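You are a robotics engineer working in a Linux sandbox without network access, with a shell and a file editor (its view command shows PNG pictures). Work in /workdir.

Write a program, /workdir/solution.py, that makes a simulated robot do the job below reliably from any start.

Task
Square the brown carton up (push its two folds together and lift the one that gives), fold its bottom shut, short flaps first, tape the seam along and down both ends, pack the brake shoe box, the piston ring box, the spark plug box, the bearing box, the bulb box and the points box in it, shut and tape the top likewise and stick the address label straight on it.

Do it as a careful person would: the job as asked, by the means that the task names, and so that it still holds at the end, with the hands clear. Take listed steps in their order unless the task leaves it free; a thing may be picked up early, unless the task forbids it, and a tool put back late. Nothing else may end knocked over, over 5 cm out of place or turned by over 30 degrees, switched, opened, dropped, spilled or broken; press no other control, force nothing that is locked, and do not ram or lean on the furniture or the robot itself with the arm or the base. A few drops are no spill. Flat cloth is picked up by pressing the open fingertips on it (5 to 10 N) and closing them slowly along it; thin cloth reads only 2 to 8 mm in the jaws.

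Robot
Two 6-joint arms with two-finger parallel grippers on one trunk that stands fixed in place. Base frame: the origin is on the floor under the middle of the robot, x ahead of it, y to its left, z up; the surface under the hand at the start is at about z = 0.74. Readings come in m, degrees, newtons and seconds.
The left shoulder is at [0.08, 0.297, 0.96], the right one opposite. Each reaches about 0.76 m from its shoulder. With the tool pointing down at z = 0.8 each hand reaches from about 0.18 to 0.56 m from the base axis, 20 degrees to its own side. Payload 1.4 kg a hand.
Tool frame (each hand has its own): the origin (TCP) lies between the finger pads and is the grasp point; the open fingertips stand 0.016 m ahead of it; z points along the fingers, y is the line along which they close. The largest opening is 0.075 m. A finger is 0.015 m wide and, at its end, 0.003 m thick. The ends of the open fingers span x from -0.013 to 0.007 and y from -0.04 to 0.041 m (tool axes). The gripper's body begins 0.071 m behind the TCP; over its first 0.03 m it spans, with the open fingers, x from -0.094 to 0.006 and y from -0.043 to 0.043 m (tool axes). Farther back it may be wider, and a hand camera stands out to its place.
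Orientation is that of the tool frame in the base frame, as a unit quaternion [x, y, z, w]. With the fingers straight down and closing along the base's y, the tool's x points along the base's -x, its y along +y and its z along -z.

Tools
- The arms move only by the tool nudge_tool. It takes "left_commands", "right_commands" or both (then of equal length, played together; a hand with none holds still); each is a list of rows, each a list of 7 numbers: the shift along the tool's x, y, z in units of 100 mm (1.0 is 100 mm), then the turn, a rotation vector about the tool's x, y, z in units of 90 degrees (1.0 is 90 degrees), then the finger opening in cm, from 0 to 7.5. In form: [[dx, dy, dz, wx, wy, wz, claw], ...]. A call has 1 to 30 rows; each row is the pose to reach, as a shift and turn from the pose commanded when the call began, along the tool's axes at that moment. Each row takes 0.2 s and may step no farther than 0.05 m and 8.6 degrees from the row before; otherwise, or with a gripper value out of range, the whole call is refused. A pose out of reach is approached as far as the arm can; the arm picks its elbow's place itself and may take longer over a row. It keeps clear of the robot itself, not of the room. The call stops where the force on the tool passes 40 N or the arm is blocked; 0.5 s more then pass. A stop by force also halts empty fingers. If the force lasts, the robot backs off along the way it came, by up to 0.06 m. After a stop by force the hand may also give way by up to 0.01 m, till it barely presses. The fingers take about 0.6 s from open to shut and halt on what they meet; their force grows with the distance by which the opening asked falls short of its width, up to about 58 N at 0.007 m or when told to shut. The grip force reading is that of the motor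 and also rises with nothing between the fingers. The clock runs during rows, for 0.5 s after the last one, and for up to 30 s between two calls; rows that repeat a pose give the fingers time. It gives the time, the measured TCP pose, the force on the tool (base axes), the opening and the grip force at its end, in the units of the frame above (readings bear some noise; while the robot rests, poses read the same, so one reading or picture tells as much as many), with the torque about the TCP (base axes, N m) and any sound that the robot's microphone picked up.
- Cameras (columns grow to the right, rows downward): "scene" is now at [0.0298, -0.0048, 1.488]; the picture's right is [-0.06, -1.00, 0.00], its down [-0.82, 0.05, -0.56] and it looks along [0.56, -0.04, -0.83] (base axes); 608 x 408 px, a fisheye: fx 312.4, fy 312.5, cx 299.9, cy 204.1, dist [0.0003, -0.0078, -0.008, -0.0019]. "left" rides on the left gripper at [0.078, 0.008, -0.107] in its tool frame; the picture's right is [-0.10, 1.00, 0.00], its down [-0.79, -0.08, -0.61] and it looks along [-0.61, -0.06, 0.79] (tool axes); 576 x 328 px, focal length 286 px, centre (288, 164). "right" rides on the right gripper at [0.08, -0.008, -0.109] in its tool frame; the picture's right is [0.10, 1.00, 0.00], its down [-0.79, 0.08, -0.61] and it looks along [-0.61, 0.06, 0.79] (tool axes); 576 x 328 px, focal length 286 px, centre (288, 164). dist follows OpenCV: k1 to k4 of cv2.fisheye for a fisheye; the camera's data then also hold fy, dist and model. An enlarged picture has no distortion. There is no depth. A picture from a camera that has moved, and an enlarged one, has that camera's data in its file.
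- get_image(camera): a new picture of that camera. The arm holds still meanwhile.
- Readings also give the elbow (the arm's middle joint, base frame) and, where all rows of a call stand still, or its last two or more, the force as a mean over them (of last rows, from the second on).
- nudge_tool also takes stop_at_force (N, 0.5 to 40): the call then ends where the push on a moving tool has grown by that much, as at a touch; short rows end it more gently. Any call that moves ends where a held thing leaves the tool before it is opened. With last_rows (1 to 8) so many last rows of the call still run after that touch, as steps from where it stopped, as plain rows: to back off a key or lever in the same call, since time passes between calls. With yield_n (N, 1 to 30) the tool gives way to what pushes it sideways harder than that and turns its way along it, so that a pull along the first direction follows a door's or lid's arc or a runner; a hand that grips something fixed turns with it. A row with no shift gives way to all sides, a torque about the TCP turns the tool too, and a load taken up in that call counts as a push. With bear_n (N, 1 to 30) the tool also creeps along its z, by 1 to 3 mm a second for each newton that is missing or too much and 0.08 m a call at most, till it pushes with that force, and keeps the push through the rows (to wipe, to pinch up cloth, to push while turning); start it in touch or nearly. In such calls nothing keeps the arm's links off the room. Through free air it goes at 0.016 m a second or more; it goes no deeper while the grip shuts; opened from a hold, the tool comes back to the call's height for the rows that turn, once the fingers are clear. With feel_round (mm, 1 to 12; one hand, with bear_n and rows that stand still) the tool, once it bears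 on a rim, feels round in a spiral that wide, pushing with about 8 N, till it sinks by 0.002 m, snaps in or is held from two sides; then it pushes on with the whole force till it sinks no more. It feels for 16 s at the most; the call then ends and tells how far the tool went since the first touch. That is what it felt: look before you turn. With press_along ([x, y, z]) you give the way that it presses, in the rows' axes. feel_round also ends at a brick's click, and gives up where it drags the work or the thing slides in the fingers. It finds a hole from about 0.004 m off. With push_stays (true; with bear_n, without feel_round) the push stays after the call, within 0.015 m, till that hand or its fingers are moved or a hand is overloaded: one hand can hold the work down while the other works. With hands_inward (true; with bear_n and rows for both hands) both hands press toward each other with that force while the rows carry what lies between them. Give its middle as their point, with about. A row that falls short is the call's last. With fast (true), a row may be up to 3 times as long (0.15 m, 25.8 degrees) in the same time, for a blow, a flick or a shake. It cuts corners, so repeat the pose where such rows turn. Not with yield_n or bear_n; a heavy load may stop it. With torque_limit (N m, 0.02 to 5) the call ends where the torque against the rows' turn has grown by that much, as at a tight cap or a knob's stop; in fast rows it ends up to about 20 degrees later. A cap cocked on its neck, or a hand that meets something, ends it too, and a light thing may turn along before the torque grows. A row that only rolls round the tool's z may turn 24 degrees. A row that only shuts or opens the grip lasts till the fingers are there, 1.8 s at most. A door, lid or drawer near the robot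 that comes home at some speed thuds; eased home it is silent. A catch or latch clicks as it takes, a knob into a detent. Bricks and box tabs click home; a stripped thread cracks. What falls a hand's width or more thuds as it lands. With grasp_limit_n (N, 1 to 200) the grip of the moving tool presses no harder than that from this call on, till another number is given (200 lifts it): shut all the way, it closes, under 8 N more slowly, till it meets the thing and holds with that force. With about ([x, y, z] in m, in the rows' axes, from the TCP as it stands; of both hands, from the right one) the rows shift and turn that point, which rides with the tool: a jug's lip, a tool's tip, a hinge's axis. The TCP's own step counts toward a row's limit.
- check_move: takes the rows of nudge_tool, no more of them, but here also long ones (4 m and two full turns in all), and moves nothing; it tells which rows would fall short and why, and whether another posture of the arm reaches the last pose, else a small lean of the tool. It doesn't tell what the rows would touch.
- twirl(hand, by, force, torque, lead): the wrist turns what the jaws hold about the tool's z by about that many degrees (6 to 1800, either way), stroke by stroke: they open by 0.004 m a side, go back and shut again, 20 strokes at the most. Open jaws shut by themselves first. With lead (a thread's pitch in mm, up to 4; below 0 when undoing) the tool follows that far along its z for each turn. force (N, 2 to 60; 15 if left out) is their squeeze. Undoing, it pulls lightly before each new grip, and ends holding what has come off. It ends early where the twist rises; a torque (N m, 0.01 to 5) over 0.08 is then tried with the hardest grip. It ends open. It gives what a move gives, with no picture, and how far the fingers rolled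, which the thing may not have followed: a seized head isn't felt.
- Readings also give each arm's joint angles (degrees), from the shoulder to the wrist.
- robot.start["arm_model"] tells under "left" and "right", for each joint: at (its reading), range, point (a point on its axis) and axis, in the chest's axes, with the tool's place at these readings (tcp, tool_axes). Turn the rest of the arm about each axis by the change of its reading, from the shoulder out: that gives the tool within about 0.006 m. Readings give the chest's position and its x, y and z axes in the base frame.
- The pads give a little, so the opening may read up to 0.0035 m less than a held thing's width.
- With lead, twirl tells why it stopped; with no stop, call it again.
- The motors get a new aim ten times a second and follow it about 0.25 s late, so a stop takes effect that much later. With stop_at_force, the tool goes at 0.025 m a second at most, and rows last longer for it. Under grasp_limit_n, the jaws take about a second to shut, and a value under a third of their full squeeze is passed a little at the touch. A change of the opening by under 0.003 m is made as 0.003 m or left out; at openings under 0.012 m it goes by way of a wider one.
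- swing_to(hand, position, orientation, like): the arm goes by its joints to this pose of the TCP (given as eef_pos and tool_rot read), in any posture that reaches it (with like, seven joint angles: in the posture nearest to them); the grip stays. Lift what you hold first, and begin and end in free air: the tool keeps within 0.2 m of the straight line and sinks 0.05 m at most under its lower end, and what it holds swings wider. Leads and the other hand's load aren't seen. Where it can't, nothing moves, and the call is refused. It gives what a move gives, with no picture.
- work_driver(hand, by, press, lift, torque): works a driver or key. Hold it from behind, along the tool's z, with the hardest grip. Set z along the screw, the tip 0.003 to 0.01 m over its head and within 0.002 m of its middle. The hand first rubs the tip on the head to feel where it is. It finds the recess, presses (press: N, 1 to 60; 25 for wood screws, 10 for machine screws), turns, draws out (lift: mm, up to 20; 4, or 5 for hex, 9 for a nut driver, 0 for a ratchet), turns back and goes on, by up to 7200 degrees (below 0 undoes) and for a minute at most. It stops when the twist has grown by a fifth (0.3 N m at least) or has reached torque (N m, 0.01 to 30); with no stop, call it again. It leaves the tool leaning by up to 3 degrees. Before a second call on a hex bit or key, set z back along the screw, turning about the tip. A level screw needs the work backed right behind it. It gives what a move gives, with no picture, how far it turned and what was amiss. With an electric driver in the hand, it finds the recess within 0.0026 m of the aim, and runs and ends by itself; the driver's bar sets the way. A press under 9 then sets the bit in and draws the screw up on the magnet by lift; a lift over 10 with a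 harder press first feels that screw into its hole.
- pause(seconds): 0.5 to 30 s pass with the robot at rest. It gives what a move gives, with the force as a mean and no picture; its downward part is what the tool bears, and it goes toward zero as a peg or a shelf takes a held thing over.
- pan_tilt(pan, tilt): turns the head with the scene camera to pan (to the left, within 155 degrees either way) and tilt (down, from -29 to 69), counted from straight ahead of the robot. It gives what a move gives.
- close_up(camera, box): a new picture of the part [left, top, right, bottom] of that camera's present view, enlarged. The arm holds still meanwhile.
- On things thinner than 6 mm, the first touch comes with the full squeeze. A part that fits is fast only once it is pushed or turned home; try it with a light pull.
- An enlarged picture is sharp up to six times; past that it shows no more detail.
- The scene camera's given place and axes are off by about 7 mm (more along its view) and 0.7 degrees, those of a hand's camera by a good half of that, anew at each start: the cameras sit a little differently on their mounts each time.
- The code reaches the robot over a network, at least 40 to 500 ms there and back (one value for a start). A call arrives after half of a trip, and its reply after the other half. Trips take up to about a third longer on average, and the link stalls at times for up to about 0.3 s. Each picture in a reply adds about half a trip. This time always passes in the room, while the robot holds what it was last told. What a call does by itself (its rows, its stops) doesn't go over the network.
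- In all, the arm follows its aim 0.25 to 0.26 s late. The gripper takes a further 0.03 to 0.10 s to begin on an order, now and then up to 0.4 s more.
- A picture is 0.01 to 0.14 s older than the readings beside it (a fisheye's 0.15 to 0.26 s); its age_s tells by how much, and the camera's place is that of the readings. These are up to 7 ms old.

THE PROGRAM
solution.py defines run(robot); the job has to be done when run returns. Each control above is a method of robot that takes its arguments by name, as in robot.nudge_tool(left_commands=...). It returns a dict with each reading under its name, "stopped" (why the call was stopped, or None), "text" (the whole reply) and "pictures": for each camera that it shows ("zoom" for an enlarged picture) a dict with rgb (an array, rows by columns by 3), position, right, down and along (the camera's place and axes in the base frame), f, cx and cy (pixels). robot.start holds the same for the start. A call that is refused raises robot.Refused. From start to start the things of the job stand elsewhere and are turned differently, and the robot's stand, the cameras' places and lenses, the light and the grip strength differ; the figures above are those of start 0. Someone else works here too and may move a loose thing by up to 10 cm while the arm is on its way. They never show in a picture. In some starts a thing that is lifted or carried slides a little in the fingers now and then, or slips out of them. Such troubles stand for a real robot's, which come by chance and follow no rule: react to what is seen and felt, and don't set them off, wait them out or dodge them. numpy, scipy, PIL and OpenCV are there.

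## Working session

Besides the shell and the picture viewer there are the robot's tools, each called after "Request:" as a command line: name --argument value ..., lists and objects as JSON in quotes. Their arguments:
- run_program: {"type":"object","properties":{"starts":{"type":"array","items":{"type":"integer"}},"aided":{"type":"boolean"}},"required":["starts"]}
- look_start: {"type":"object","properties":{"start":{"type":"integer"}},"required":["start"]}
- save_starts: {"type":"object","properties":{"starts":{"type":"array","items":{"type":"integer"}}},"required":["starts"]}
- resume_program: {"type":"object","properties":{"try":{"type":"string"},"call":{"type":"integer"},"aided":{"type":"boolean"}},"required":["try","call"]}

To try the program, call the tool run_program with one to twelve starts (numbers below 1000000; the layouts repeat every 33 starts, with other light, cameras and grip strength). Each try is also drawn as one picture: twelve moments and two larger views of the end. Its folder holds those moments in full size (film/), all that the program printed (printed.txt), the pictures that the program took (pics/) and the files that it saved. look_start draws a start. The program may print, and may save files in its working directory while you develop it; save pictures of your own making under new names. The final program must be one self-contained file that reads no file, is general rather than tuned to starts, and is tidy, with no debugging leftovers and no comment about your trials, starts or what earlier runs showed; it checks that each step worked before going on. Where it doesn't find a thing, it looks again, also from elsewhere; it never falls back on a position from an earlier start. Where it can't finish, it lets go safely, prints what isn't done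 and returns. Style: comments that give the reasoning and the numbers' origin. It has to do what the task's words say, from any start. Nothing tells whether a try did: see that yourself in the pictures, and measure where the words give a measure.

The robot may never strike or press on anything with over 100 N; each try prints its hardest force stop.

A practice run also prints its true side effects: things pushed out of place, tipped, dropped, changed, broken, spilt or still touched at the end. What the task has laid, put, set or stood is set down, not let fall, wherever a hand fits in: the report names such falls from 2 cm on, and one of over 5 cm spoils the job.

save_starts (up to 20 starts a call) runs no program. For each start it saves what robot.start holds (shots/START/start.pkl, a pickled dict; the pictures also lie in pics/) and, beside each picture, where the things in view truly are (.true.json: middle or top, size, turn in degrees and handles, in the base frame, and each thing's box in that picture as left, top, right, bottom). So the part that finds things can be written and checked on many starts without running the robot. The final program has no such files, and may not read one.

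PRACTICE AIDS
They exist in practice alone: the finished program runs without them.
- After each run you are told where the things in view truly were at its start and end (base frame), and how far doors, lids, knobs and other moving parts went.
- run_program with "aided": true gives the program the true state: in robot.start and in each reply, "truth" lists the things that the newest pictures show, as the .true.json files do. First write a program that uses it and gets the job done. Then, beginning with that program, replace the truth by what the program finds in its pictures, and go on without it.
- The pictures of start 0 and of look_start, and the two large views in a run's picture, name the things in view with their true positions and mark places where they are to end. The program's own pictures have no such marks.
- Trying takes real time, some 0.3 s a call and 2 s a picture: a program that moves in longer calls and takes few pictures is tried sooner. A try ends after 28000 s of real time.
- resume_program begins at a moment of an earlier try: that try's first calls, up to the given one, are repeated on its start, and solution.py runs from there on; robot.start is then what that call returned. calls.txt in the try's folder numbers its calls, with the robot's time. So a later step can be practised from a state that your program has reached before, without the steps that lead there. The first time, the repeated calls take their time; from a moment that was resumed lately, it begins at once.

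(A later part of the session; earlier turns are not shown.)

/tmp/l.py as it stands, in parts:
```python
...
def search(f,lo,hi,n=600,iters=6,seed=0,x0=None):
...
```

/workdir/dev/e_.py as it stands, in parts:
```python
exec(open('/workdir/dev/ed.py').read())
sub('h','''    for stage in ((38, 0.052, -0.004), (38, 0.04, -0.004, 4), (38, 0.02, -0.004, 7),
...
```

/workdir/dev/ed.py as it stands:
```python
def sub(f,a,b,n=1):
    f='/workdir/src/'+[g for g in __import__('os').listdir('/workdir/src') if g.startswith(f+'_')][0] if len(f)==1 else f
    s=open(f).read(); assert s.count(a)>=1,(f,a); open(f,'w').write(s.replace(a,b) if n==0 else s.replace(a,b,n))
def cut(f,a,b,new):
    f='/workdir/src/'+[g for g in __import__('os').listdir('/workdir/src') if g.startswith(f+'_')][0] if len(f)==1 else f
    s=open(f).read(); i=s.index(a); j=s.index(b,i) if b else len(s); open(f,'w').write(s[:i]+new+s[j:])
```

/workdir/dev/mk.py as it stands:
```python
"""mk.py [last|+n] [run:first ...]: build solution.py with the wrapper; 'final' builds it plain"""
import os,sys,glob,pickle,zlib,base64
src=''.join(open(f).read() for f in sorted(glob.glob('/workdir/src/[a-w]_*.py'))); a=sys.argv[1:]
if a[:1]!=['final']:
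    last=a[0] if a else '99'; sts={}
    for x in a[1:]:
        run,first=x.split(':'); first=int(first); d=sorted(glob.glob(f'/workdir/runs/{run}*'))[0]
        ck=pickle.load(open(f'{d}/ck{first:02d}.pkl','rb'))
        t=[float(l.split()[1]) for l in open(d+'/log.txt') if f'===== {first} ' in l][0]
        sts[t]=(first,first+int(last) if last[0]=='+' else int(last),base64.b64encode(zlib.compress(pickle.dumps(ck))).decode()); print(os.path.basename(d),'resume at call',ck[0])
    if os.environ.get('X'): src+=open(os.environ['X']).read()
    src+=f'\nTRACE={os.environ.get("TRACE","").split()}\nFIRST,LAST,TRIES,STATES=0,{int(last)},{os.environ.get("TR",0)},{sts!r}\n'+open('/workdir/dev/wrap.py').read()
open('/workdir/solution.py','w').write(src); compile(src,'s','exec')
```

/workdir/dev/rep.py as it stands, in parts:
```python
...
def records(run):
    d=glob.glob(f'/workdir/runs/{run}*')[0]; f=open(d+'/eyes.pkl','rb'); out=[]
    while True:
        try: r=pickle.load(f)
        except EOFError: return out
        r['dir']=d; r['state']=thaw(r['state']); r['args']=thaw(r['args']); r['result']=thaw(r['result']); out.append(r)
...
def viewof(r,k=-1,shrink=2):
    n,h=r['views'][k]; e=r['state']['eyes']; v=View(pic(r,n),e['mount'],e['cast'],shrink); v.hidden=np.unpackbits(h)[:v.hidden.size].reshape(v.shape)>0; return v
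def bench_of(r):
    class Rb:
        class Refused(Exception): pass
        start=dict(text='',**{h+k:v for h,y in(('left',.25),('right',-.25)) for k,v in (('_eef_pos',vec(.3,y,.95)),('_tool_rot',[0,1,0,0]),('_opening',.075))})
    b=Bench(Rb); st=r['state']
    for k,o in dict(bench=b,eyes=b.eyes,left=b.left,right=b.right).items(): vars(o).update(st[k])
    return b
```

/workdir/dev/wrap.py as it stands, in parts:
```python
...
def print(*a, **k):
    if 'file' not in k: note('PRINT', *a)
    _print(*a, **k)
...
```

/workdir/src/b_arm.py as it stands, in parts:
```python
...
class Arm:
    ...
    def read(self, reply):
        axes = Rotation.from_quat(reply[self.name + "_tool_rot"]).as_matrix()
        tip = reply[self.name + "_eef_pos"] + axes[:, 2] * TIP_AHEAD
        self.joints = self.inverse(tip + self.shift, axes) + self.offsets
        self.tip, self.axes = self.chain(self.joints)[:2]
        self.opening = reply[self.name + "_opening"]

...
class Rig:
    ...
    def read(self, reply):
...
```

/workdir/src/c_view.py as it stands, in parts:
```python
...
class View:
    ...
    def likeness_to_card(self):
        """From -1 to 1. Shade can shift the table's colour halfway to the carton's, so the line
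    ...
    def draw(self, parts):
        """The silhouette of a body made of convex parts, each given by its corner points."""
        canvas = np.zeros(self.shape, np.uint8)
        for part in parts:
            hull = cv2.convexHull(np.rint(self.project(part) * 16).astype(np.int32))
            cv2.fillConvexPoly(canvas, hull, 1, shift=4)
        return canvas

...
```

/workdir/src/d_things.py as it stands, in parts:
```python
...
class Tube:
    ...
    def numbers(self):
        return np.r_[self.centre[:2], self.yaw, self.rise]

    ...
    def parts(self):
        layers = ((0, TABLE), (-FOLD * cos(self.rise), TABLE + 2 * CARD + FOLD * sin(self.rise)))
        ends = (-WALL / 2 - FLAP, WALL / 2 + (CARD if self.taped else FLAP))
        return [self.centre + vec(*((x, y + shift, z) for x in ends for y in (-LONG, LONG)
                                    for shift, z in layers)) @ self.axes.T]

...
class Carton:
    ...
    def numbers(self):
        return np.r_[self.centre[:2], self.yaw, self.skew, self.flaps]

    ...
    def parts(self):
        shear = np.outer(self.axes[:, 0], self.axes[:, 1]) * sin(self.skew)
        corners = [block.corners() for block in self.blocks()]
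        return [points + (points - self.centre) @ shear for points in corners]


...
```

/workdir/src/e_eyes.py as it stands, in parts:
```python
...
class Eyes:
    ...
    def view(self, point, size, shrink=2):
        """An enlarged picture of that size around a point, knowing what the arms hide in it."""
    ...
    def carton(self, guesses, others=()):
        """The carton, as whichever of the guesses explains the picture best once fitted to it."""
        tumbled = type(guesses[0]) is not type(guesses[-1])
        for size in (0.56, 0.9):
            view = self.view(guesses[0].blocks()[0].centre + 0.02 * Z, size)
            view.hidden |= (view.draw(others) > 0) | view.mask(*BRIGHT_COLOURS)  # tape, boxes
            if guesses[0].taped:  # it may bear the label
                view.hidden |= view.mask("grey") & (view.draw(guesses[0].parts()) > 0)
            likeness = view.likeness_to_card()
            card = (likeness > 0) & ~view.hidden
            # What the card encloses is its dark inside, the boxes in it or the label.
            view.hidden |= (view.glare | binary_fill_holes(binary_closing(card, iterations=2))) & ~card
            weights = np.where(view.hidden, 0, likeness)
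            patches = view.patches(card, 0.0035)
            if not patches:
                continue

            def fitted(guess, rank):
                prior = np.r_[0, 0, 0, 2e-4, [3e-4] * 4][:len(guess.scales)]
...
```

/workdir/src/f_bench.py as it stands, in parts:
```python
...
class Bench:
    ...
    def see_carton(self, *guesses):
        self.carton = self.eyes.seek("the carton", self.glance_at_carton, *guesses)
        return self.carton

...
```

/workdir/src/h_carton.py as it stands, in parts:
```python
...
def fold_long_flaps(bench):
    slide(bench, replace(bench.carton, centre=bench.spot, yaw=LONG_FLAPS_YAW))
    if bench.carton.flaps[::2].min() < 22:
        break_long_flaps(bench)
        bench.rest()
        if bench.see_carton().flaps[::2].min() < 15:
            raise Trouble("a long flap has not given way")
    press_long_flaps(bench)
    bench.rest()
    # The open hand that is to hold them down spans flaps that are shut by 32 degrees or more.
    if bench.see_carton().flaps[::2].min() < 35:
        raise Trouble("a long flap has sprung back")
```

View /workdir/v/m.png

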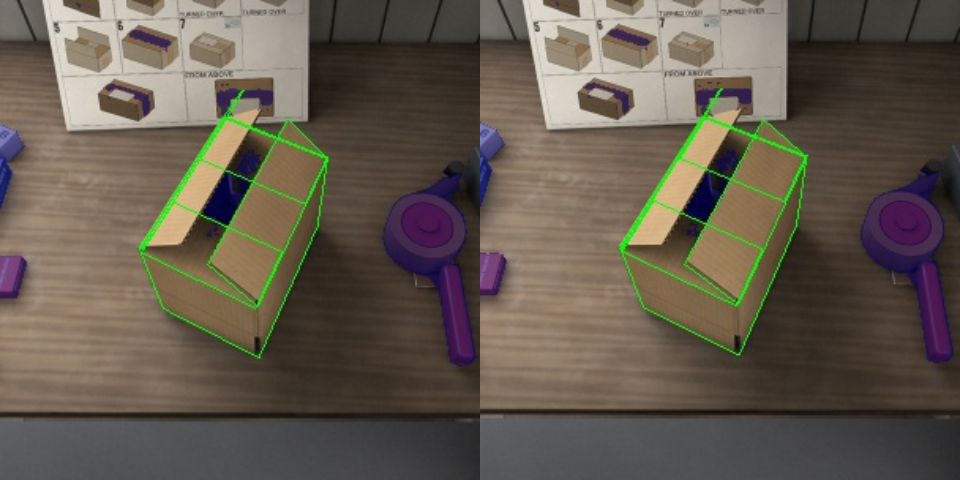

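```bash
cd /workdir; cat src/i_tape.py; cat > dev/s_.py <<'E'
import glob,re,os
for key in ('break_long_flaps','press_long_flaps'):
  out=[]
  for d in sorted(glob.glob('/workdir/runs/1[12]*')):
    if not os.path.exists(d+'/log.txt'): continue
    L=open(d+'/log.txt',errors='ignore').read().split('\n')
    for i,l in enumerate(L):
        if '> '+key in l:
            seg=[]; 
            for x in L[i+1:i+30]:
                if '> ' in x or '=====' in x or 'PRINT' in x: break
                if ' carton Carton' in x: seg.append(x)
            if len(seg)<2: continue
            x=seg[-1]; e=[float(v) for v in re.search(r'Carton \[([^\]]*)',x).group(1).split()]
            t=dict(re.findall(r'(\w+f)=(-?\d+)',x)); top='btf' in t or 'ftf' in t or 'ltf' in t
            a,b=(t.get('btf',0),t.get('ftf',0)) if top else (t.get('bbf',0),t.get('fbf',0))
            out.append(f"{'T' if top else ''}{e[4]:.0f},{e[6]:.0f}:{a},{b}")
  print(key,' '.join(out[-75:]))
E
python dev/s_.py
```

```text
# ------------------------------------------------------------------------------------------- tape

GUN_TILTS, TAPING_TILT = np.arange(0, 41, 5), 15  # of the fingers on the handle


def gun_grasps(gun, reverse, tilts):
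    """Fingertip points and tool axes on the handle, from above.

    The gun lies pointing away from the robot, and can only be taken with the hand's body towards
    the roller. To tape, the wrist needs the reverse grasp; so the gun is parked crosswise, where
    both are in reach, and taken anew. With the body over the roll, the hand has to keep back.
    """
    axes = rot(Y, -np.asarray(tilts, float)) @ DOWN @ rot(Z, 180 * reverse)
    along = [-0.046 if reverse else np.interp(tilt, (0, 25), (-0.066, -0.048)) for tilt in tilts]
    return gun.origin + grid(along, [-0.016], [-0.021]).T @ gun.axes.T, gun.axes @ axes


def gun_ease(bench, gun, reverse, things):
    tilts = [TAPING_TILT] if reverse else GUN_TILTS
    return bench.ease_from_above(bench.right, *gun_grasps(gun, reverse, tilts), things, 0.06)


def parking_room(bench, gun, things):
    """How far a lying gun keeps from the things, the turning carton and the table's edge."""
    spheres = gun.points()
    return min(min(thing.gap(spheres).min() for thing in things),
               (norm(spheres[:, :2] - bench.spot[:2]) - spheres[:, 3]).min() - 0.14,
               gun.centre[0] - bench.eyes.edge - 0.04)


def parking_place(bench):
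    """A place for the gun, out of the carton's way, where both grasps are in reach."""
    things = bench.things(bench.items[GUN], bench.carton)
    here, options = gun_ease(bench, bench.items[GUN], False, things), []
    for x, y, yaw in grid(np.arange(bench.eyes.edge + 0.02, bench.eyes.edge + 0.22, 0.015),
                          np.arange(-0.4, -0.12, 0.015), range(-110, -39, 5)).T:
        gun = Gun(vec(x, y, Gun.HEIGHT), rot(Z, yaw))
        if (room := parking_room(bench, gun, things)) > 0:
            ease = min(np.minimum(here, gun_ease(bench, gun, False, things)).max(),
                       gun_ease(bench, gun, True, things)[0])
            options.append((min(ease, 1.3) + min(room / 0.03, 1.3) + min(ease, room / 0.02, 1), gun))
    if not options:
        raise Trouble("there is no room to park the tape gun")
    return max(options, key=lambda option: option[0])[1]


def take_gun(bench, reverse, tilt):
    arm, gun = bench.right, bench.items[GUN]
    (tip,), (axes,) = gun_grasps(gun, reverse, [tilt])
    bench.descend(arm, GUN, Goal(tip, axes, 0.06))
    gripped = (gun.at(Gun.GRIP) - arm.tip) @ axes * (1, 0, 1)  # the jaws centre the handle
    held = Gun(gripped - axes.T @ gun.axes @ Gun.GRIP, axes.T @ gun.axes)
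    bench.lift(arm, Load(GUN, held, gun, Gun.HANDLE, Gun.WEIGHT, held.at(Gun.ROLLER)), FULL_GRIP)


def move_gun(bench, place):
    """Carry the gun to a place, with the hand's body over the roll."""
    gun = bench.items[GUN]
    ease = np.minimum(*(gun_ease(bench, at, False, bench.things(gun)) for at in (gun, place)))
    take_gun(bench, False, GUN_TILTS[np.argmax(np.minimum(ease, 1) - 0.005 * abs(GUN_TILTS - 20))])
    bench.gun_home = bench.gun_home or gun
    bench.put_down(bench.right, place)
    bench.rest()
    if shifted(place, bench.see(GUN), 0.025, 12, 360):
        raise Trouble("the tape gun is not where it was put")


class Seam:
    """Taping one seam, from its far end (on the right) to its near one. Places are those of the
    roller's axle: along the seam from its middle, and above the hinges.

    The tape takes only under more than 3 N, and parts where it is not pressed on for 4 cm. Along
    the seam the arm gives by 17 mm a newton, so a roller that was pressed round a corner would
    shoot ahead. It is therefore pressed on up to each corner, lifted round it and pressed on again.
    """

    RADIUS = Gun.ROLLER_RADIUS

    def __init__(self, bench):
        self.rig, self.arm, self.carton = bench.rig, bench.right, bench.carton
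        self.along = self.above = None  # as last read
        self.start = self.top = None  # as read with the roller on the far wall, and on the top
        self.laid = None  # where the tape was last heard to take on the top
        self.on_wall, self.on_top = 5.5, 8  # N; downwards, more is lost to friction in the joints

    def goal(self, along, above, lean=0):
        """The gun stands on its roller, with the handle leaning forwards."""
        axes = self.carton.axes @ rot(X, -lean) @ np.column_stack([-Z, -Y, -X])
        return self.arm.holding(Gun(self.carton.at(0, along, above) - axes @ Gun.ROLLER, axes))

    def roll(self, along, above, lean=0, forward=0, down=0, step=0.006, hold=0):
        arm, (across, ahead, _) = self.arm, self.carton.axes.T
        free = [across] + [ahead] * (not forward) + [Z] * (not down)
        arm.trim = sum(direction * (direction @ arm.trim) for direction in free)
        goal = replace(self.goal(along, above, lean), push=forward * ahead - down * Z)
        self.rig.move({arm: goal}, step=step, turn=3, hold=hold)
        _, self.along, self.above = (arm.contact() - self.carton.at(0, 0, 0)) @ self.carton.axes
        if not down or self.above > above - 0.01:  # or else it has dropped over the edge
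            arm.correct(free, gain=0.5)

    def hover(self, along, above, lean=0):
        for _ in range(4):
            self.roll(along, above, lean, step=0.012, hold=1)
            if max(abs(self.along - along), abs(self.above - above)) < 0.004:
                break

    def listen(self, may_snap=False):
        """Tape that sticks is heard to rip off the roll, and to snap if it parts."""
        heard, self.rig.heard = self.rig.heard, []
        if "rip" not in heard or "snap" in heard and not may_snap:
            self.break_off()

    def break_off(self):
        """Give this strip up, and cut it while the left hand still holds the carton."""
        arm, away = self.arm, self.carton.axes @ vec(-0.06, 0.025 * np.sign(self.along), 0.11)
        arm.trim = np.zeros(3)
        self.rig.move({arm: [Goal(arm.tip + by, arm.aim.axes) for by in (0, away)]}, step=0.012)
        raise Trouble("the tape has not been laid in one piece")

    def feel(self):
        """The roller's place is in doubt by over 1 cm. So it runs up the far wall, too lightly
        for the tape to take, until the wall gives out."""
        self.roll(-LONG - 0.045, -0.03, step=0.015, hold=1)
        self.start = -LONG - self.RADIUS
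        for _ in range(2):
            self.roll(self.start, -0.028, forward=1.6, step=0.0025, hold=2)
            self.start = self.along
        for above in np.arange(-0.018, 0.045, 0.004):
            self.roll(self.start, above, forward=1.6)
            if self.above < -0.008:
                self.start = self.along
            elif (over := min(self.along - self.start, self.RADIUS)) > 0.004:
                corner = self.above - np.sqrt(over * (2 * self.RADIUS - over))
                self.top = corner + 0.003 + self.RADIUS  # the long flaps lie on the wall's edge
                return
        raise Trouble("the roller does not find the carton's edge")

    def press_harder(self):
        self.on_wall, self.on_top = min(self.on_wall + 1.5, 8.5), min(self.on_top + 2, 14)

    def up_far_wall(self):
        """Each end is 0.045 long: just short of the end that comes up from the other seam. The
        tape is heard every 2 cm; where it falls silent, the roller goes back and presses harder."""
        level = self.top - self.RADIUS
        for _ in range(3):
            self.roll(self.start - 0.01, self.above)
            self.hover(self.start - 0.008, level - 0.042)
            self.roll(self.start, level - 0.042, forward=self.on_wall, hold=2)
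            self.rig.heard = []
            for depth in (0.034, 0.026, 0.019, 0.013, 0.011):
                if self.above < level - 0.015:
                    self.roll(self.start, level - depth, forward=self.on_wall)
            if "rip" in self.rig.heard:
                break
            self.press_harder()
        self.listen(may_snap=True)

    def along_top(self, along, lean):
        for _ in range(3):
            count = self.rig.heard.count("rip")
            self.roll(along, self.top, lean, down=self.on_top)
            if self.above > self.top - 0.004:
                self.top = self.above
            if self.rig.heard.count("rip") > count:
                self.laid = self.along
            if self.along < self.laid + 0.027:
                return
            self.press_harder()
            self.roll(self.laid, self.top, lean, down=self.on_top)
        self.break_off()

    def to_middle(self):
        self.roll(self.start - 0.003, self.above)
        self.hover(self.start - 0.003, self.top + 0.01)
        self.hover(self.start + 0.022, self.top + 0.008)
        self.roll(self.start + 0.023, self.top, down=self.on_top, hold=1)
        self.laid, self.top = self.along, self.above
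        for along in np.linspace(self.start + 0.04, 0, 5):
            self.along_top(along, np.interp(along, (-0.1, 0), (0, 5)))
        self.listen()

    def over_near_edge(self):
        """The handle leans ever farther forwards, so that the roller can reach down the near wall;
        at 54 degrees the side plate would lift it off the top. For the edge it feels its way."""
        last = self.start + 2 * LONG - 0.015
        for along in np.linspace(0.015, last, 5):
            self.along_top(along, 5 + 38 * along / last)
        for along in np.arange(last + 0.005, last + 0.07, 0.005):
            if self.above > self.top - 0.01:
                self.roll(along, self.top, 43, down=self.on_top - 2.5)
        self.listen()

    def down_near_wall(self):
        level = self.top - self.RADIUS
        self.hover(self.along + 0.003, level - 0.014, 46)
        self.roll(self.along, level - 0.014, 48, forward=-self.on_wall, hold=1)
        end = self.along
        self.roll(end, level - 0.03, 54, forward=-self.on_wall, step=0.004)
        self.listen()
        for depth in (0.039, 0.044, 0.046):
            if self.above > level - 0.042:
                self.roll(end, level - depth, 54, forward=-self.on_wall, step=0.004)
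        for away in np.arange(0.004, 0.13, 0.02):  # drawn away by 0.1, the tape is cut
            self.roll(end + away, level - 0.048 + 0.3 * away, 54 - 300 * away)
        if "snap" not in self.rig.heard:
            self.break_off()


def lay_tape(bench):
    """Run the tape up the far end wall, along the seam and down the near one, and cut it."""
    rig, left, right = bench.rig, bench.left, bench.right
    carton = bench.see_carton()
    seam = Seam(bench)

    def straddle(along, above, jaws, force=0):
        return Goal(carton.at(0, along, 0.003 + above), carton.axes @ tilted(-90, 42, 0), jaws,
                    -force * Z)

    def steady(out, above, force=0):
        return Goal(carton.at(0.052 + out, 0.03, 0.003 + above), tilted(-85, 49, -118), 0, -force * Z)

    bench.go({right: seam.goal(-LONG - 0.05, 0.035)})
    bench.check_hold(right)
    gripped = right.load
    held = bench.eyes.seek("the tape gun", bench.eyes.held_gun, right, gripped.thing)
    right.load = replace(gripped, thing=held, contact=held.at(Gun.ROLLER))
    # The open left hand straddles the seam and presses both long flaps shut.
    bench.approach({left: straddle(0.06, 0.08, WIDE)})
    rig.move({left: [straddle(0.06, 0.05, WIDE), straddle(0.06, 0, WIDE, 10)]}, step=0.008, hold=2)
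    rig.move({left: straddle(0.06, 0, 0.035, 14)}, hold=5)
    bench.carton = replace(carton, flaps=np.full(4, 90.0))
    seam.feel()
    seam.up_far_wall()
    seam.to_middle()
    # The tape now holds the flaps; the left hand moves aside and holds the carton instead.
    rig.move({left: [straddle(0.06, 0, 0.035), straddle(0.11, 0.04, 0.035)]}, step=0.012)
    rig.move({left: straddle(0.11, 0.04, 0).moved(0.08 * carton.axes[:, 0])})
    bench.go({left: steady(0.02, 0.04)})
    rig.move({left: [steady(0, 0), steady(0, 0, 17)]}, step=0.008)
    seam.over_near_edge()
    seam.down_near_wall()
    rig.move({left: [steady(0, 0.005), steady(0.06, 0.05)]}, step=0.012)
    seam.roll(LONG + 0.1, 0.06, 10, step=0.02)
    if norm(turn_between(gripped.thing.axes, held.axes)) < 7:  # so much may be the wrist's error
        right.load = gripped
    bench.rest(left)


def tape(bench):
    # So placed, the seam's far end is in reach, and at its near end the hand passes the trunk.
    slide(bench, replace(bench.carton, centre=bench.spot,
                         yaw=np.interp(bench.spot[0], (0.41, 0.45), (63, 59))))
    gun = bench.see(GUN)
    if not bench.gun_home or gun_ease(bench, gun, True, bench.things(gun))[0] < 0.3:
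        move_gun(bench, parking_place(bench))
    take_gun(bench, True, TAPING_TILT)
    lay_tape(bench)
    bench.put_down(bench.right, bench.right.load.source)
    bench.rest()
    if not bench.eyes.seam_taped(bench.see_carton()):
        raise Trouble("the tape does not cover the seam")
    bench.carton = replace(bench.carton, flaps=np.full(4, 90.0), taped=True)


def return_gun(bench):
    if shifted(bench.gun_home, bench.see(GUN), 0.025, 12, 360):
        move_gun(bench, bench.gun_home)


break_long_flaps 45,36:41,33 36,32:38,32 T35,35:33,39 30,35:36,34 T30,34:34,35 40,11:40,13 38,35:42,34 T10,29:29,9 T40,35:35,41 38,10:37,10 49,31:40,31 38,38:40,35 T40,36:36,40 34,38:38,33 T35,32:32,39 35,30:37,29 T39,30:30,39 58,34:40,33 T10,32:31,8 T41,36:37,42 38,35:40,34 T38,35:34,43 65,30:37,30 T38,31:30,39 41,5:38,6 46,35:41,31 55,25:37,26 T38,32:31,38 38,38:38,36 T40,36:36,41 36,34:40,34 T38,36:35,41 38,6:39,8 38,30:39,30 T38,5:4,38 T42,31:31,42 38,35:38,35 T10,34:35,9 T38,39:38,38 36,31:38,29 T40,34:32,40 35,34:38,31 39,36:39,34 T-2,-1:0,0 T10,36:34,10 T39,40:38,40 36,36:39,35 38,38:39,35 T40,36:35,41 36,32:38,29 T38,32:30,40 25,36:44,36 T45,36:38,44 25,48:44,44 T46,45:45,46 42,40:45,39 T46,40:41,47 41,45:41,41 T45,45:42,44 41,44:44,40 42,40:43,38 T9,38:37,9 T44,42:42,44 51,45:44,40 T45,42:42,45 42,42:44,40 T42,35:35,44 42,42:43,39 T45,42:41,46 45,40:43,40 T46,44:42,44 42,40:43,38 T45,40:40,44 40,45:41,43 T44,45:44,44
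press_long_flaps 51,59:51,51 50,49:52,52 T51,50:52,51 51,64:52,52 51,58:52,52 T45,55:52,52 89,55:51,51 T51,52:51,51 21,52:52,49 51,58:53,52 T52,55:51,51 54,58:50,51 89,58:51,52 T51,52:51,51 90,52:52,52 T50,52:52,52 51,52:51,50 T52,50:49,52 54,59:51,51 T51,52:51,52 50,56:52,52 T45,54:52,52 62,60:50,51 T51,45:46,51 55,52:51,44 62,60:51,51 T89,52:49,51 50,55:51,51 T90,55:51,51 61,50:52,52 T89,55:51,51 50,55:51,48 T51,48:46,52 50,54:51,51 T50,54:51,51 51,49:50,51 T51,54:51,51 52,59:51,51 51,56:52,52 T50,55:51,51 50,58:52,52 50,55:51,51 T51,52:51,51 50,55:51,51 T50,52:51,51 25,50:52,49 24,58:53,52 25,55:53,53 25,58:53,53 52,58:53,53 T52,50:48,52 25,60:52,52 25,61:53,53 25,60:53,53 55,61:53,53 T89,55:52,52 52,56:52,52 T54,51:51,52 51,56:52,52 T55,52:52,52 50,54:52,51 50,52:51,50 T52,55:51,52 56,59:52,51 T52,52:51,52 52,55:52,52 T52,54:51,52 51,56:52,52 T54,54:52,52 49,55:52,51 T51,52:51,52 50,52:51,49 T51,52:51,52 50,58:51,52 T52,54:52,52
```

```bash
cd /workdir/dev; cat > s_.py <<'E'
exec(open('/workdir/dev/ed.py').read())
sub('e','''            likeness = view.likeness_to_card()
''','''            likeness = view.likeness_to_card()
            view.hidden |= (likeness > 0) & (view.draw(self.card.parts()) > 0)  # its brown drawings
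''')
sub('h','''    # The open hand that is to hold them down spans flaps that are shut by 32 degrees or more.
    if bench.see_carton().flaps[::2].min() < 35:''','''    if bench.see_carton().flaps[::2].min() < 20:  # from there on, the far one is seen edge on''')
E
python s_.py; cat > s_.py <<'E'
exec(open('rep.py').read())
import sys
for run in sys.argv[1:]:
    for r in records(run):
        if r['name']!='carton' or r['result'] is None: continue
        b=bench_of(r); v=viewof(r)
        if not (v.draw(b.eyes.card.parts())&v.draw(r['result'].parts())).any(): continue
        b.eyes.view=lambda *a,**k: viewof(r)
        c=b.eyes.carton(*r['args']); o=r['result']
        if c is None or type(c)!=type(o): print(run,r['n'],'LOST',c); continue
        d=c.numbers()-o.numbers()
        if abs(d[:2]).max()>.0025 or abs(d[2:4]).max()>2 or (len(d)>4 and abs(d[4:]).max()>12): print(run,r['n'],np.round(o.numbers(),3).tolist(),np.round(d*([1000,1000]+[1]*(len(d)-2))).tolist())
E
(python s_.py 125_start57 125_start66 > /tmp/a.txt &  python s_.py 125_start62 125_start65 > /tmp/b.txt; wait); cat /tmp/a.txt /tmp/b.txt | cut -c1-200
```

```text
125_start57 190 [0.404, 0.036, 7.25, -6.0, 1.25, 0.0, 1.25, 6.25] [-0.0, 3.0, -1.0, 2.0, 9.0, 2.0, -2.0, -4.0]
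125_start57 250 [0.403, 0.028, 66.25, -3.375, 42.5, 90.0, 36.25, 90.0] [0.0, 0.0, 0.0, -1.0, -19.0, 0.0, 0.0, 0.0]
125_start57 313 [0.399, 0.022, 66.0, -2.812, 52.5, 90.0, 57.5, 90.0] [1.0, 0.0, 0.0, -1.0, -29.0, 0.0, 0.0, 0.0]
125_start57 348 [0.399, 0.021, 66.5, -3.188, 53.75, 90.0, 58.75, 90.0] [1.0, 1.0, -0.0, -1.0, -25.0, 0.0, 0.0, 0.0]
125_start62 238 [0.436, -0.029, 0.5, 88.0] [-3.0, 0.0, -0.0, 0.0]
125_start62 361 [0.4, 0.034, 64.5, -3.188, 55.0, 90.0, 61.25, 90.0] [0.0, 0.0, -1.0, -1.0, -30.0, 0.0, -1.0, 0.0]
125_start62 395 [0.401, 0.034, 64.5, -2.812, 50.0, 90.0, 61.25, 90.0] [0.0, 0.0, 0.0, 0.0, -24.0, 0.0, 0.0, 0.0]
```

```bash
cd /workdir/dev; sed -i 's/view.hidden |= (likeness > 0) \& (view.draw(self.card.parts()) > 0)  # its brown drawings/view.hidden |= view.draw(self.card.parts()) > 0  # it has drawings of cartons on it/' ../src/e_eyes.py; (python s_.py 125_start57 125_start66 125_start68 125_start71 125_start73 > /tmp/a.txt &  python s_.py 125_start62 125_start65 125_start69 125_start70 125_start72 > /tmp/b.txt; wait); cat /tmp/a.txt /tmp/b.txt | sed 's/\.0\b//g' | cut -c1-200
```

```text
125_start57 171 [0.427, 0.034, -4, 88] [3, -0, 0, 0]
125_start57 172 [0.427, 0.034, -4.25, 88] [3, 0, 1, 0]
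125_start57 173 [0.427, 0.034, -4.25, 88] [3, 0, 1, 0]
125_start57 215 [0.404, 0.034, 8.25, -3.375, 0, 90, -1.25, 90] [-0, 0, -0, 1, -22, 0, 0, 0]
125_start57 223 [0.403, 0.035, 7.5, -2.25, 0, 88.75, -2.5, 90] [0, -0, 0, 0, -24, 0, 0, 0]
125_start57 250 [0.403, 0.028, 66.25, -3.375, 42.5, 90, 36.25, 90] [0, 0, 0, -1, -19, 0, 0, 0]
125_start57 255 [0.403, 0.027, 66, -3.562, 25, 90, 50, 90] [-0, 0, 0, -0, 20, 0, 0, 0]
125_start57 268 [0.402, 0.026, 66.25, -3.188, 23.75, 88.75, 57.5, 90] [-0, -0, 0, -0, 21, 1, 0, 0]
125_start57 284 [0.401, 0.026, 66, -3.938, 25, 90, 55, 90] [0, 0, 0, 0, 20, 0, 0, 0]
125_start57 300 [0.401, 0.025, 66, -3.938, 25, 90, 57.5, 90] [0, 0, 0, 0, 20, 0, 0, 0]
125_start62 231 [0.436, -0.03, 0, 88] [4, 0, 0, 0]
125_start62 233 [0.436, -0.029, 0.5, 88] [3, -0, -0, 0]
125_start62 234 [0.436, -0.03, 0.5, 88] [3, 0, -0, 0]
125_start62 238 [0.436, -0.029, 0.5, 88] [4, -1, 0, 0]
125_start62 276 [0.412, 0.031, 7.25, -2.625, 3.75, 90, 0, 90] [0, 0, -1, 1, -22, 0, -1, 0]
125_start62 278 [0.412, 0.031, 7.25, -2.625, 3.75, 90, -1.25, 90] [0, 0, 0, 0, -22, 0, 1, 0]
125_start62 284 [0.412, 0.031, 7.25, -2.625, 3.75, 90, -1.25, 90] [0, 0, 0, 0, -20, 0, 0, 0]
125_start62 319 [0.4, 0.031, 63.75, -3.75, 25, 90, 60, 90] [-1, 0, 0, -0, 21, 0, -1, 0]
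125_start62 332 [0.401, 0.033, 63.75, -3.75, 25, 90, 61.25, 90] [-1, 0, 0, -0, 20, 0, -2, 0]
125_start62 348 [0.399, 0.034, 63.5, -3.562, 25, 90, 60, 90] [1, -0, 0, 0, 20, 0, 2, 0]
125_start65 216 [0.439, -0.036, 2, 88.5] [3, 1, 0, -0]
125_start69 194 [0.437, -0.035, 2.5, 88] [3, 0, -0, 0]
125_start69 215 [0.413, 0.034, 8.75, -0.562, 1.25, 2.5, 2.5, 0] [1, -3, 1, -2, -1, -2, 0, 1]
125_start69 275 [0.412, 0.03, 65.25, -3.188, 51.25, 90, 45, 90] [-1, 0, 0, -1, -16, 0, -5, 0]
125_start70 244 [0.45, 0.032, 8.25, -2.625, 0, 90, -1.25, 90] [0, 0, 0, 0, -29, 0, 0, 0]
125_start72 160 [0.44, 0.011, 0.75, 88] [5, 1, 0, 0]
125_start72 171 [0.412, 0.037, 9.75, -3.375, 3.75, 2.5, 1.25, 0] [1, -3, 1, -2, -1, -2, 4, 1]
```

```bash
cd /workdir/dev; cat > s_.py <<'E'
exec(open('/workdir/dev/ed.py').read())
sub('e','''            view.hidden |= view.draw(self.card.parts()) > 0  # it has drawings of cartons on it
''','')
sub('h','''    if bench.see_carton().flaps[::2].min() < 20:  # from there on, the far one is seen edge on''','''    if bench.see_carton().flaps[::2].min() < 15:  # past 20, the far one hardly shows in the outline''')
E
python s_.py; cd ..; grep -a -B8 -A3 "PRINT a pose was out" runs/125_start62/log.txt | sed -E 's/ +/ /g' | cut -c1-190; cat src/g_boxes.py
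```

```text
803 1593.5 r [0.287 0.095 0.819] e[-5 4 -4] r1 o21.7 | T[0.481 0.17 0.792] y63 t90 bbf=90 btf=90 fbf=90 ftf=90 lbf=90 ltf=91 rbf=90 rtf=90 rw=88
804 1594.7 r [0.287 0.095 0.819] e[-4 4 -4] r1 o21.7 | T[0.481 0.17 0.792] y63 t90 bbf=90 btf=90 fbf=90 ftf=90 lbf=90 ltf=91 rbf=90 rtf=90 rw=88
805 1595.8 r [0.29 0.094 0.822] e[-1 2 -1] r1 o21.7 | T[0.481 0.17 0.792] y63 t90 bbf=90 btf=90 fbf=90 ftf=90 lbf=90 ltf=91 rbf=90 rtf=90 rw=88
806 1597.2 r [0.296 0.078 0.83 ] e[ 7 -14 7] r2 F6 o21.7 | T[0.481 0.17 0.792] y63 t90 bbf=90 btf=90 fbf=90 ftf=90 lbf=90 ltf=91 rbf=90 rtf=90 rw=88
807 1599.4 ! heard: snap, rip
807 1599.4 r [0.303 0.091 0.811] e[3 4 4] r0 F6 o21.7 | T[0.481 0.17 0.792] y63 t90 bbf=90 btf=90 fbf=90 ftf=90 lbf=90 ltf=91 rbf=90 rtf=90 rw=88
808 1602.6 ! right hand out of reach, approached as far as the arm can: row 12 (row 12: the arm would meet the robot's body; short by 0.011 m and 0.0 degrees) heard: snap
808 1602.6 r [0.265 0.053 0.897] e[0 0 0] r0 o21.7 | T[0.481 0.17 0.792] y63 t90 bbf=90 btf=90 fbf=90 ftf=90 lbf=90 ltf=91 rbf=90 rtf=90 rw=88
808 1602.6 PRINT a pose was out of reach; trying again
809 1603.5 ! right hand out of reach, approached as far as the arm can: row 1 (row 1: the arm would meet the robot's body; short by 0.02 m and 3.0 degrees)
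809 1603.5 l [0.408 0.096 0.843] e[0 0 0] r0 o0.0 r [0.266 0.054 0.901] e[0 0 0] r0 o21.7 | T[0.481 0.17 0.792] y63 t90 bbf=90 btf=90 fbf=90 ftf=90 lbf=90 ltf=91 rbf=90 rtf=90 rw=88
810 1605.1 l [0.401 0.108 0.844] e[ -6 -2 -32] r5 o0.0 | T[0.481 0.17 0.792] y63 t90 bbf=90 btf=90 fbf=90 ftf=90 lbf=90 ltf=91 rbf=90 rtf=90 rw=88
# ------------------------------------------------------------------------------------------ boxes

@dataclass
class Berth:
    """A box's place in the carton and how it is held for it.

    The hand fits into the carton only upright and in its near half, and its camera stops it 4 cm
    above the floor. So a box is taken by its near end with the fingers tilted forwards: with the
    hand upright again, its far end reaches down to the floor.
    """

    along: float  # where along the carton
    lean: float  # of the hand towards the nearer end wall, to keep its body off it
    floor: float  # the height of what it is put on, above the carton's floor
    tilt: float  # of the fingers when they take it
    height: float  # of the fingertips above its underside
    inset: float  # of the fingertips from its near end


# The low boxes go to the ends and the stack to the middle, which leaves the short flaps room to be
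# bent in past level.
BERTHS = {
    "spark plug box": Berth(-0.077, -18, 0, 20, 0.013, 0.022),
    "points box": Berth(0.075, 18, 0, 20, 0.011, 0.018),
    "brake shoe box": Berth(-0.032, 0, 0, 10, 0.019, 0.026),
    "bulb box": Berth(0.026, 0, 0, 10, 0.021, 0.02),
    "bearing box": Berth(0, 0, 0.038, 0, 0.009, 0.02),
    "piston ring box": Berth(0, 0, 0.06, 0, 0.007, 0.02),
}
BOX_GRIP = 20  # N: holds the heaviest box by its end, and dents none


@dataclass
class Grasp:
    """A way to take a box across its y, or with arrays for fields, many ways."""

    box: Block
    tilt: float  # of the fingers, towards the box's x
    inset: float
    height: float
    lean: float = 0.0  # the jaws may be out of level and askew; shutting, they bring the box round
    skew: float = 0.0

    @property
    def jaws(self):
        return min(WIDE, 2 * self.box.half[1] + 0.024)

    def pose(self):
        box, inset, height = self.box, np.array(self.inset)[..., None], np.array(self.height)[..., None]
        return (box.centre + (inset - box.half[0]) * box.axes[..., 0] + (height - box.half[2]) * Z,
                box.axes @ rot(Z, self.skew) @ rot(X, self.lean) @ rot(Y, -self.tilt) @ DOWN)

    def ease(self, bench, arm, things):
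        return bench.ease_from_above(arm, *self.pose(), things, self.jaws)

    def pick(self, index):
        return replace(self, **{key: value[index] for key, value in vars(self).items()
                                if isinstance(value, np.ndarray)})


def facings(box):
    """The box with its x along each way from which the jaws can span it."""
    turns = [Block(box.centre, box.axes @ rot(Z, 90 * k), box.half[[k % 2, 1 - k % 2, 2]])
             for k in range(4)]
    return [turn for turn in turns if 2 * turn.half[1] < WIDE - 0.015]


def packing_grasp(bench, name, box, things):
    """The left hand's grasp for putting a box in its berth, or None if it lies awkwardly."""
    berth, found = BERTHS[name], [(0.6, None)]
    tilts = np.arange(-5.0, min(berth.tilt + 21, 31), 5)
    for facing in facings(box):
        if facing.half[0] >= facing.half[1] and facing.axes[0, 0] > -0.3:
            grasps = Grasp(facing, tilts, berth.inset, berth.height)
            ease = grasps.ease(bench, bench.left, things)
            merit = np.minimum(ease, 1.1) - 0.01 * abs(tilts - berth.tilt) * (ease > 0.9)
            found.append((merit.max(), grasps.pick(merit.argmax())))
    return max(found, key=lambda f: f[0])[1]


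def carrying_grasps(bench, box, things):
    """The plainest grasp for each arm, facing and tilt, the best first."""
    found = []
    for arm, facing in product(bench.arms, facings(box)):
        half = facing.half
        # Tilted beyond 50 degrees for reach, the hand has to stay high, or its camera would touch.
        tilt, depth = np.c_[grid(range(-10, 51, 4), half[2:]),
                            grid(range(52, 59, 2), {half[2], 0.009, 0.0065})]
        k, inset, lean, skew = grid(range(len(tilt)), (0.009, 0.014, 0.022, min(half[0], 0.04)),
                                    (-16, -7, 0, 7, 16), (-20, -10, 0, 10, 20))
        tilt, depth = tilt[k.astype(int)], depth[k.astype(int)]
        grasps = Grasp(facing, tilt, inset, 0, lean, skew)
        rise = grasps.jaws / 2 * abs(sin(lean))
        grasps.height = np.maximum(0.005 + 0.007 * abs(sin(tilt)) + rise, 2 * half[2] - depth)
        # How far below the box's top, and beyond its near end, the worse placed finger is.
        depth = 2 * half[2] - grasps.height - rise
        overlap = inset - half[1] * abs(sin(skew) / cos(skew))
        ease = grasps.ease(bench, arm, things)
        usable = (ease > 0.3) & (depth > 0.006) & (overlap > 0.008)
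        merit = (np.minimum(ease, 1.2) - 0.006 * abs(tilt) - 0.02 * abs(lean) - 0.02 * abs(skew)
                 + np.minimum(overlap / half[0], 0.7) + np.minimum(depth / 0.01, 1)
                 - 0.2 * (half[0] < half[1]))
        for low in range(-10, 59, 12):
            if (group := np.flatnonzero(usable & (tilt >= low) & (tilt < low + 12))).size:
                best = group[merit[group].argmax()]
                found.append((merit[best], arm, grasps.pick(best)))
    return sorted(found, key=lambda f: -f[0])


def take_box(bench, arm, name, grasp):
    rig, box, goal = bench.rig, grasp.box, Goal(*grasp.pose(), grasp.jaws)
    bench.descend(arm, name, goal)
    if grasp.inset < 0.015:  # so little of it between the pads may not bear it: draw it nearer first
        rig.grip([arm], BOX_GRIP)
        goal, start, along = arm.aim, arm.tip, box.axes[:, 0]
        rig.move({arm: goal.moved(-0.017 * along)}, step=0.005, hold=1)
        box = replace(box, centre=box.centre + along * ((arm.tip - start) @ along))
        rig.release([arm], grasp.jaws)
        rig.move({arm: replace(goal, jaws=None)}, step=0.005, hold=1)
    axes = (rot(Y, -grasp.tilt) @ DOWN).T
    centre = axes @ ((box.centre - arm.tip) @ box.axes * (1, 0, 1))  # the jaws centre it
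    bench.lift(arm, Load(name, Block(centre, axes, box.half), box, 2 * box.half[1]), BOX_GRIP)


def free_places(bench, box, things, spacing):
    """A stack of places at which a box and the fingers beside it keep a spacing from all else."""
    edge, cell = bench.eyes.edge, 0.005
    xs, ys = np.arange(edge - 0.1, 0.85, cell), np.arange(-0.25, 0.8, cell)
    cells = grid(xs, ys, [TABLE + 0.004], [0]).T.reshape(len(xs), len(ys), 4)
    room = np.min([thing.gap(cells) for thing in things] + [cells[..., 0] - edge + spacing], 0)
    x, y, yaw = grid(np.arange(edge + 0.04, 0.68, 0.015), np.arange(-0.1, 0.64, 0.015),
                     range(-105, 106, 15))
    centres, axes = np.c_[x, y, x * 0 + TABLE + box.half[2]], rot(Z, yaw)
    footprint = grid(np.linspace(-1, 1, 7), np.linspace(-1, 1, 5), [0]) * (box.half + 0.014 * Y)[:, None]
    covered = (centres[..., None] + axes @ footprint)[:, :2] - vec(xs[0], ys[0])[:, None]
    free = room[tuple(np.rint(covered / cell).astype(int).swapaxes(0, 1))].min(1) > spacing
    return Block(centres[free], axes[free], box.half)


def awkwardness(bench, place, zone):
    """How bad a place, or each of a stack, is for a box that the left hand is to pack: in metres
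    from the best one, which is straight ahead of the left arm with the box pointing at it."""
    askew = bearing(place.axes[..., 0]) - bearing(place.centre - bench.left.base)
    askew = wrap(askew + 90 * (place.half[0] < place.half[1]), 90 if np.ptp(place.half[:2]) == 0 else 180)
    return (norm(place.centre[..., :2] - (0.42, 0.38)) + 0.001 * abs(askew)
            + 0.5 * intrudes(place, zone))


def intrudes(place, zone):
    points = grid(np.linspace(-1, 1, 5), (-1, 0, 1), [0]).T * place.half
    points = place.centre[..., None, :] + points @ np.swapaxes(place.axes, -1, -2)
    spheres = np.concatenate([points, 0 * points[..., :1]], -1)
    return np.any([part.gap(spheres).min(-1) < 0 for part in zone], 0)


def carry_box(bench, name, zone, spacing):
    """Carry a box out of the zone to where it can be taken for packing, or else part of the way.
    False if no arm can make it lie better than it does."""
    box = bench.items[name]
    things = bench.things(box)
    later = bench.things(box, bench.carton) + packing_place(bench).blocks()

    def cost(place):
        return awkwardness(bench, place, zone) + 0.3 * (not packing_grasp(bench, name, place, later))

    bar, plan = cost(box) - 0.04, None
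    grasps = carrying_grasps(bench, box, things)
    for merit, arm, grasp in grasps[:8]:
        handicap = 0.3 * (grasps[0][0] - merit)
        places = free_places(bench, grasp.box, things, spacing)
        rough = awkwardness(bench, places, zone) + handicap
        reached = slack(arm.inverse(*replace(grasp, box=places, lean=0, skew=0).pose())) > 8
        reached &= (norm(places.centre - box.centre) > 0.02) | (
            abs(wrap(bearing(places.axes[..., 0]) - yaw_of(grasp.box))) > 14)  # worth the while
        order = [k for k in np.argsort(rough) if reached[k] and rough[k] < bar][:900]
        places = Block(places.centre[order], places.axes[order], places.half)
        ease = replace(grasp, box=places, lean=0, skew=0).ease(bench, arm, things)
        for k in np.flatnonzero(ease > min(0.7, grasp.height / 0.02))[:40]:
            place = Block(places.centre[k], places.axes[k], places.half)
            if rough[order[k]] < bar and (full := cost(place) + handicap) < bar:
                bar, plan = full, (arm, grasp, place)
    if plan:
        arm, grasp, place = plan
        take_box(bench, arm, name, grasp)
        bench.put_down(arm, place)
        if place.half[0] < place.half[1]:
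            bench.items[name] = lying(place.centre, yaw_of(place) + 90, box.half)
    return bool(plan)


def turn_box(bench, name):
    """Push one end of a far box that lies crosswise, so that its other end swings towards the arm.
    Pushed at an end, a bar turns about the point 0.21 of its length past its middle."""
    box = bench.items[name]
    things, half = bench.things(box), box.half
    tilt, roll = grid(range(10, 71, 5), range(-90, 91, 30))
    found = [(0.5, None, None)]
    for arm in bench.arms:
        out = bearing(box.centre - arm.base)
        askew = wrap(out - yaw_of(box), 180)
        if abs(askew) < 30 or half[0] < 0.03 or norm((box.centre - arm.base)[:2]) < 0.48:
            continue
        sense, pivot = np.sign(askew), box.centre - 0.42 * half[0] * heading(out - askew)
        yaws = out - np.linspace(askew, 15 * sense, 6)
        stages = [lying(pivot + 0.42 * half[0] * heading(yaw), yaw, half) for yaw in yaws]
        tips = [stage.centre + stage.axes @ vec(half[0] - 0.01, -sense * (half[1] + gap), 0.013 - half[2])
                for stage, gap in zip(stages[:1] + stages + stages[-1:], (0.02, *[0.002] * 6, 0.015))]
        axes = tilted(out, tilt, roll)
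        ease = np.minimum(bench.ease_from_above(arm, tips[0], axes, things + [box], 0),
                          bench.ease_from_above(arm, tips[-2], axes, things, 0))
        merit = np.minimum(ease, 1.2) - 0.003 * tilt - 0.001 * abs(roll)
        if min(part.gap(stages[-1].points()).min() for part in bench.fixtures) > 0:
            found.append((merit.max(), arm, [Goal(tip, axes[merit.argmax()], 0) for tip in tips], stages))
    _, arm, path, *stages = max(found, key=lambda f: f[0])
    if arm:
        bench.descend(arm, name, path[0])
        bench.rig.move({arm: path[1:]}, step=0.006)
        bench.items[name] = stages[0][-1]
        bench.rig.move({arm: path[-1].moved(0.07 * Z)})
    return bool(arm)


def shift_box(bench, name, zone, depth=2):
    """Make one move towards a better place for a box; False if there is none. If the hands can't
    get at it, first move one of those that lie before it."""
    box = bench.see(name)
    if (any(carry_box(bench, name, zone, spacing) for spacing in (0.019, 0.01))
            or turn_box(bench, name)):
        bench.rest()
        return bool(bench.see(name))
    out = bearing(box.centre - bench.left.base)
    lane = lying(box.centre - 0.07 * heading(out), out, vec(0.15, 0.085, 0.05))
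    others = sorted((other for other in bench.boxes()
                     if depth and other != name and intrudes(bench.items[other], [lane])),
                    key=lambda other: norm(bench.items[other].centre - lane.centre))
    return any(shift_box(bench, other, zone + [lane], depth - 1) for other in others)


def packing_place(bench):
    """Where the carton stands for packing: near and a little to the left, for the left hand."""
    return Carton(vec(max(0.39, bench.eyes.edge + 0.075), max(0.08, bench.spot[1]), 0), 0, inverted=False)


def squaring_place(bench):
    """Where the flat carton is squared: the right hand needs room between it and the gun."""
    return Tube(vec(bench.spot[0] + 0.025, max(0.02, beside_gun(bench) + 0.34), 0), 0, 0)


def make_room(bench):
    """Clear the boxes from where the carton will be squared and turned, and from behind there."""
    x, y = squaring_place(bench).centre[:2]
    left = packing_place(bench).centre[1] + 0.11
    zone = [lying((0.5, left - 0.4), 0, vec(0.4, 0.4, 0.05)),
            lying((x - 0.01, max(y + 0.19, left + 0.04) - 0.4), 0, vec(0.16, 0.4, 0.05)),
            lying((x + 0.045, y + 0.15), 0, vec(0.06, 0.1, 0.05))]  # the left hand lies low here
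    # Boxes are put down 5 mm clear of the zone, so that one put a little short may stay.
    wider = [replace(part, half=part.half + 0.005) for part in zone]
    moves = dict.fromkeys(BOXES, 3)  # at worst the carton will push a box aside
    while amiss := [name for name in BOXES if moves[name] and intrudes(bench.items[name], zone)]:
        name = min(amiss, key=lambda name: norm(bench.items[name].centre - bench.left.base))
        moves[name] = moves[name] - 1 if bench.attempt(shift_box, name, wider) else 0


def pack_box(bench, name, grasp):
    rig, arm, berth, carton = bench.rig, bench.left, BERTHS[name], bench.carton
    take_box(bench, arm, name, grasp)
    held = arm.load.thing
    axes = carton.axes @ rot(X, berth.lean) @ rot(Y, 3) @ DOWN
    # The box ends 10 mm from the near wall, and the hand's body as far from the far one.
    hangs = -(held.corners() @ axes[2]).min()
    height = max(TABLE + 2 * CARD + berth.floor + hangs, 0.785 + 0.0003 * abs(berth.lean))
    inside = Goal(carton.at(-0.038, berth.along, 0) * FLAT + height * Z, axes)
    clear = carton.top + FLAP + 0.015 + hangs

    def at(z):
        return inside.moved(axes[:, 2] * (z - height) / axes[2, 2])

    bench.approach({arm: at(clear)})
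    bench.check_hold(arm)
    for z in np.linspace(clear, height, 4)[1:]:
        rig.move({arm: at(z)}, step=0.012, turn=4, hold=1)
        arm.correct([X, Y] if z < height + 0.01 else np.eye(3))
    bench.let_go(arm, arm.load.width + 0.007)
    rig.move({arm: at(clear)}, step=0.015)
    bench.rest(arm)


def pack_next(bench):
    """Pack a box that lies handy, or else make one lie so. The stack comes last."""
    slide(bench, packing_place(bench))
    lowest = min(BERTHS[name].floor for name in bench.boxes())
    names = sorted((name for name in bench.boxes() if BERTHS[name].floor == lowest),
                   key=lambda name: norm(bench.items[name].centre - bench.left.base))

    def grasp(name):
        return packing_grasp(bench, name, bench.items[name], bench.things(bench.items[name]))

    name = next(filter(grasp, names), names[0])
    carton = bench.carton.blocks()[0]  # the carton hides what lies close behind it
    zone = [Block(carton.centre + 0.08 * X, carton.axes, carton.half + (0.1, 0.045, 0))]
    try:
        bench.see(name)
    except Trouble as trouble:
        print(f"{trouble}; moving the carton aside")
    else:
        if grasp(name):
            return pack_box(bench, name, grasp(name))
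        if any(shift_box(bench, other, zone) for other in names):
            return
    # The box may be hidden by the carton, or lie too close to it for the hand.
    slide(bench, replace(bench.carton, centre=bench.spot - 0.02 * Y, yaw=-70))
    if not shift_box(bench, name, zone):
        raise Trouble(f"the {name} can't be got at")


def pack(bench):
    for _ in range(4 * len(BOXES)):
        if not bench.boxes():
            return
        bench.attempt(pack_next)
    raise Trouble("the boxes don't come to hand")
```

```bash
cd /workdir; sed -n 1,40p src/a_base.py; awk 'length>100{n++} length>104{m++} END{print n,m}' src/*.py; cd dev; (Q=1 timeout 200 python dry.py 3 | tail -3 &  Q=1 timeout 200 python dry.py 20 | tail -3; wait); python mk.py 99
```

```text
"""Set up a flat carton, tape its bottom, pack six boxes, tape its top and label it.

The head camera finds every thing by fitting a model of it to an enlarged picture. Every step is
looked at afterwards and done again if it did not take. The arms are soft, so a force is applied
by aiming past the contact by what the joints give under that force.
Units: metres, degrees, newtons. Positions are in the base frame unless a comment says otherwise.
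"""
from contextlib import suppress
from dataclasses import dataclass, field, replace
from functools import lru_cache
from itertools import product

import cv2
import numpy as np
from scipy.ndimage import binary_closing, binary_fill_holes
from scipy.optimize import least_squares
from scipy.spatial.distance import cdist
from scipy.spatial.transform import Rotation

# --------------------------------------------------------------------------------------- geometry

X, Y, Z = np.eye(3)
FLAT = np.array([1.0, 1.0, 0.0])  # multiplying by this drops the height
DOWN = np.diag([-1.0, 1.0, -1.0])  # tool pointing down, jaws closing along y, camera at the back
TABLE = 0.74


class Trouble(Exception):
    """A step went wrong in a way that calls for a new look and another attempt."""


def vec(*parts):
    return np.array(parts, float)


def norm(v):
    return np.linalg.norm(v, axis=-1)


def unit(v):
37 9
   taping the top  {'arms': 0.008} >0.29,-0.39
   sticking on the label  {'rfeeder': -0.033}
   putting the tape gun back  {} >0.44,-0.35
   taping the top  {'arms': 0.008} >0.33,-0.44
   sticking on the label  {'rfeeder': -0.036}
   putting the tape gun back  {} >0.49,-0.40
```

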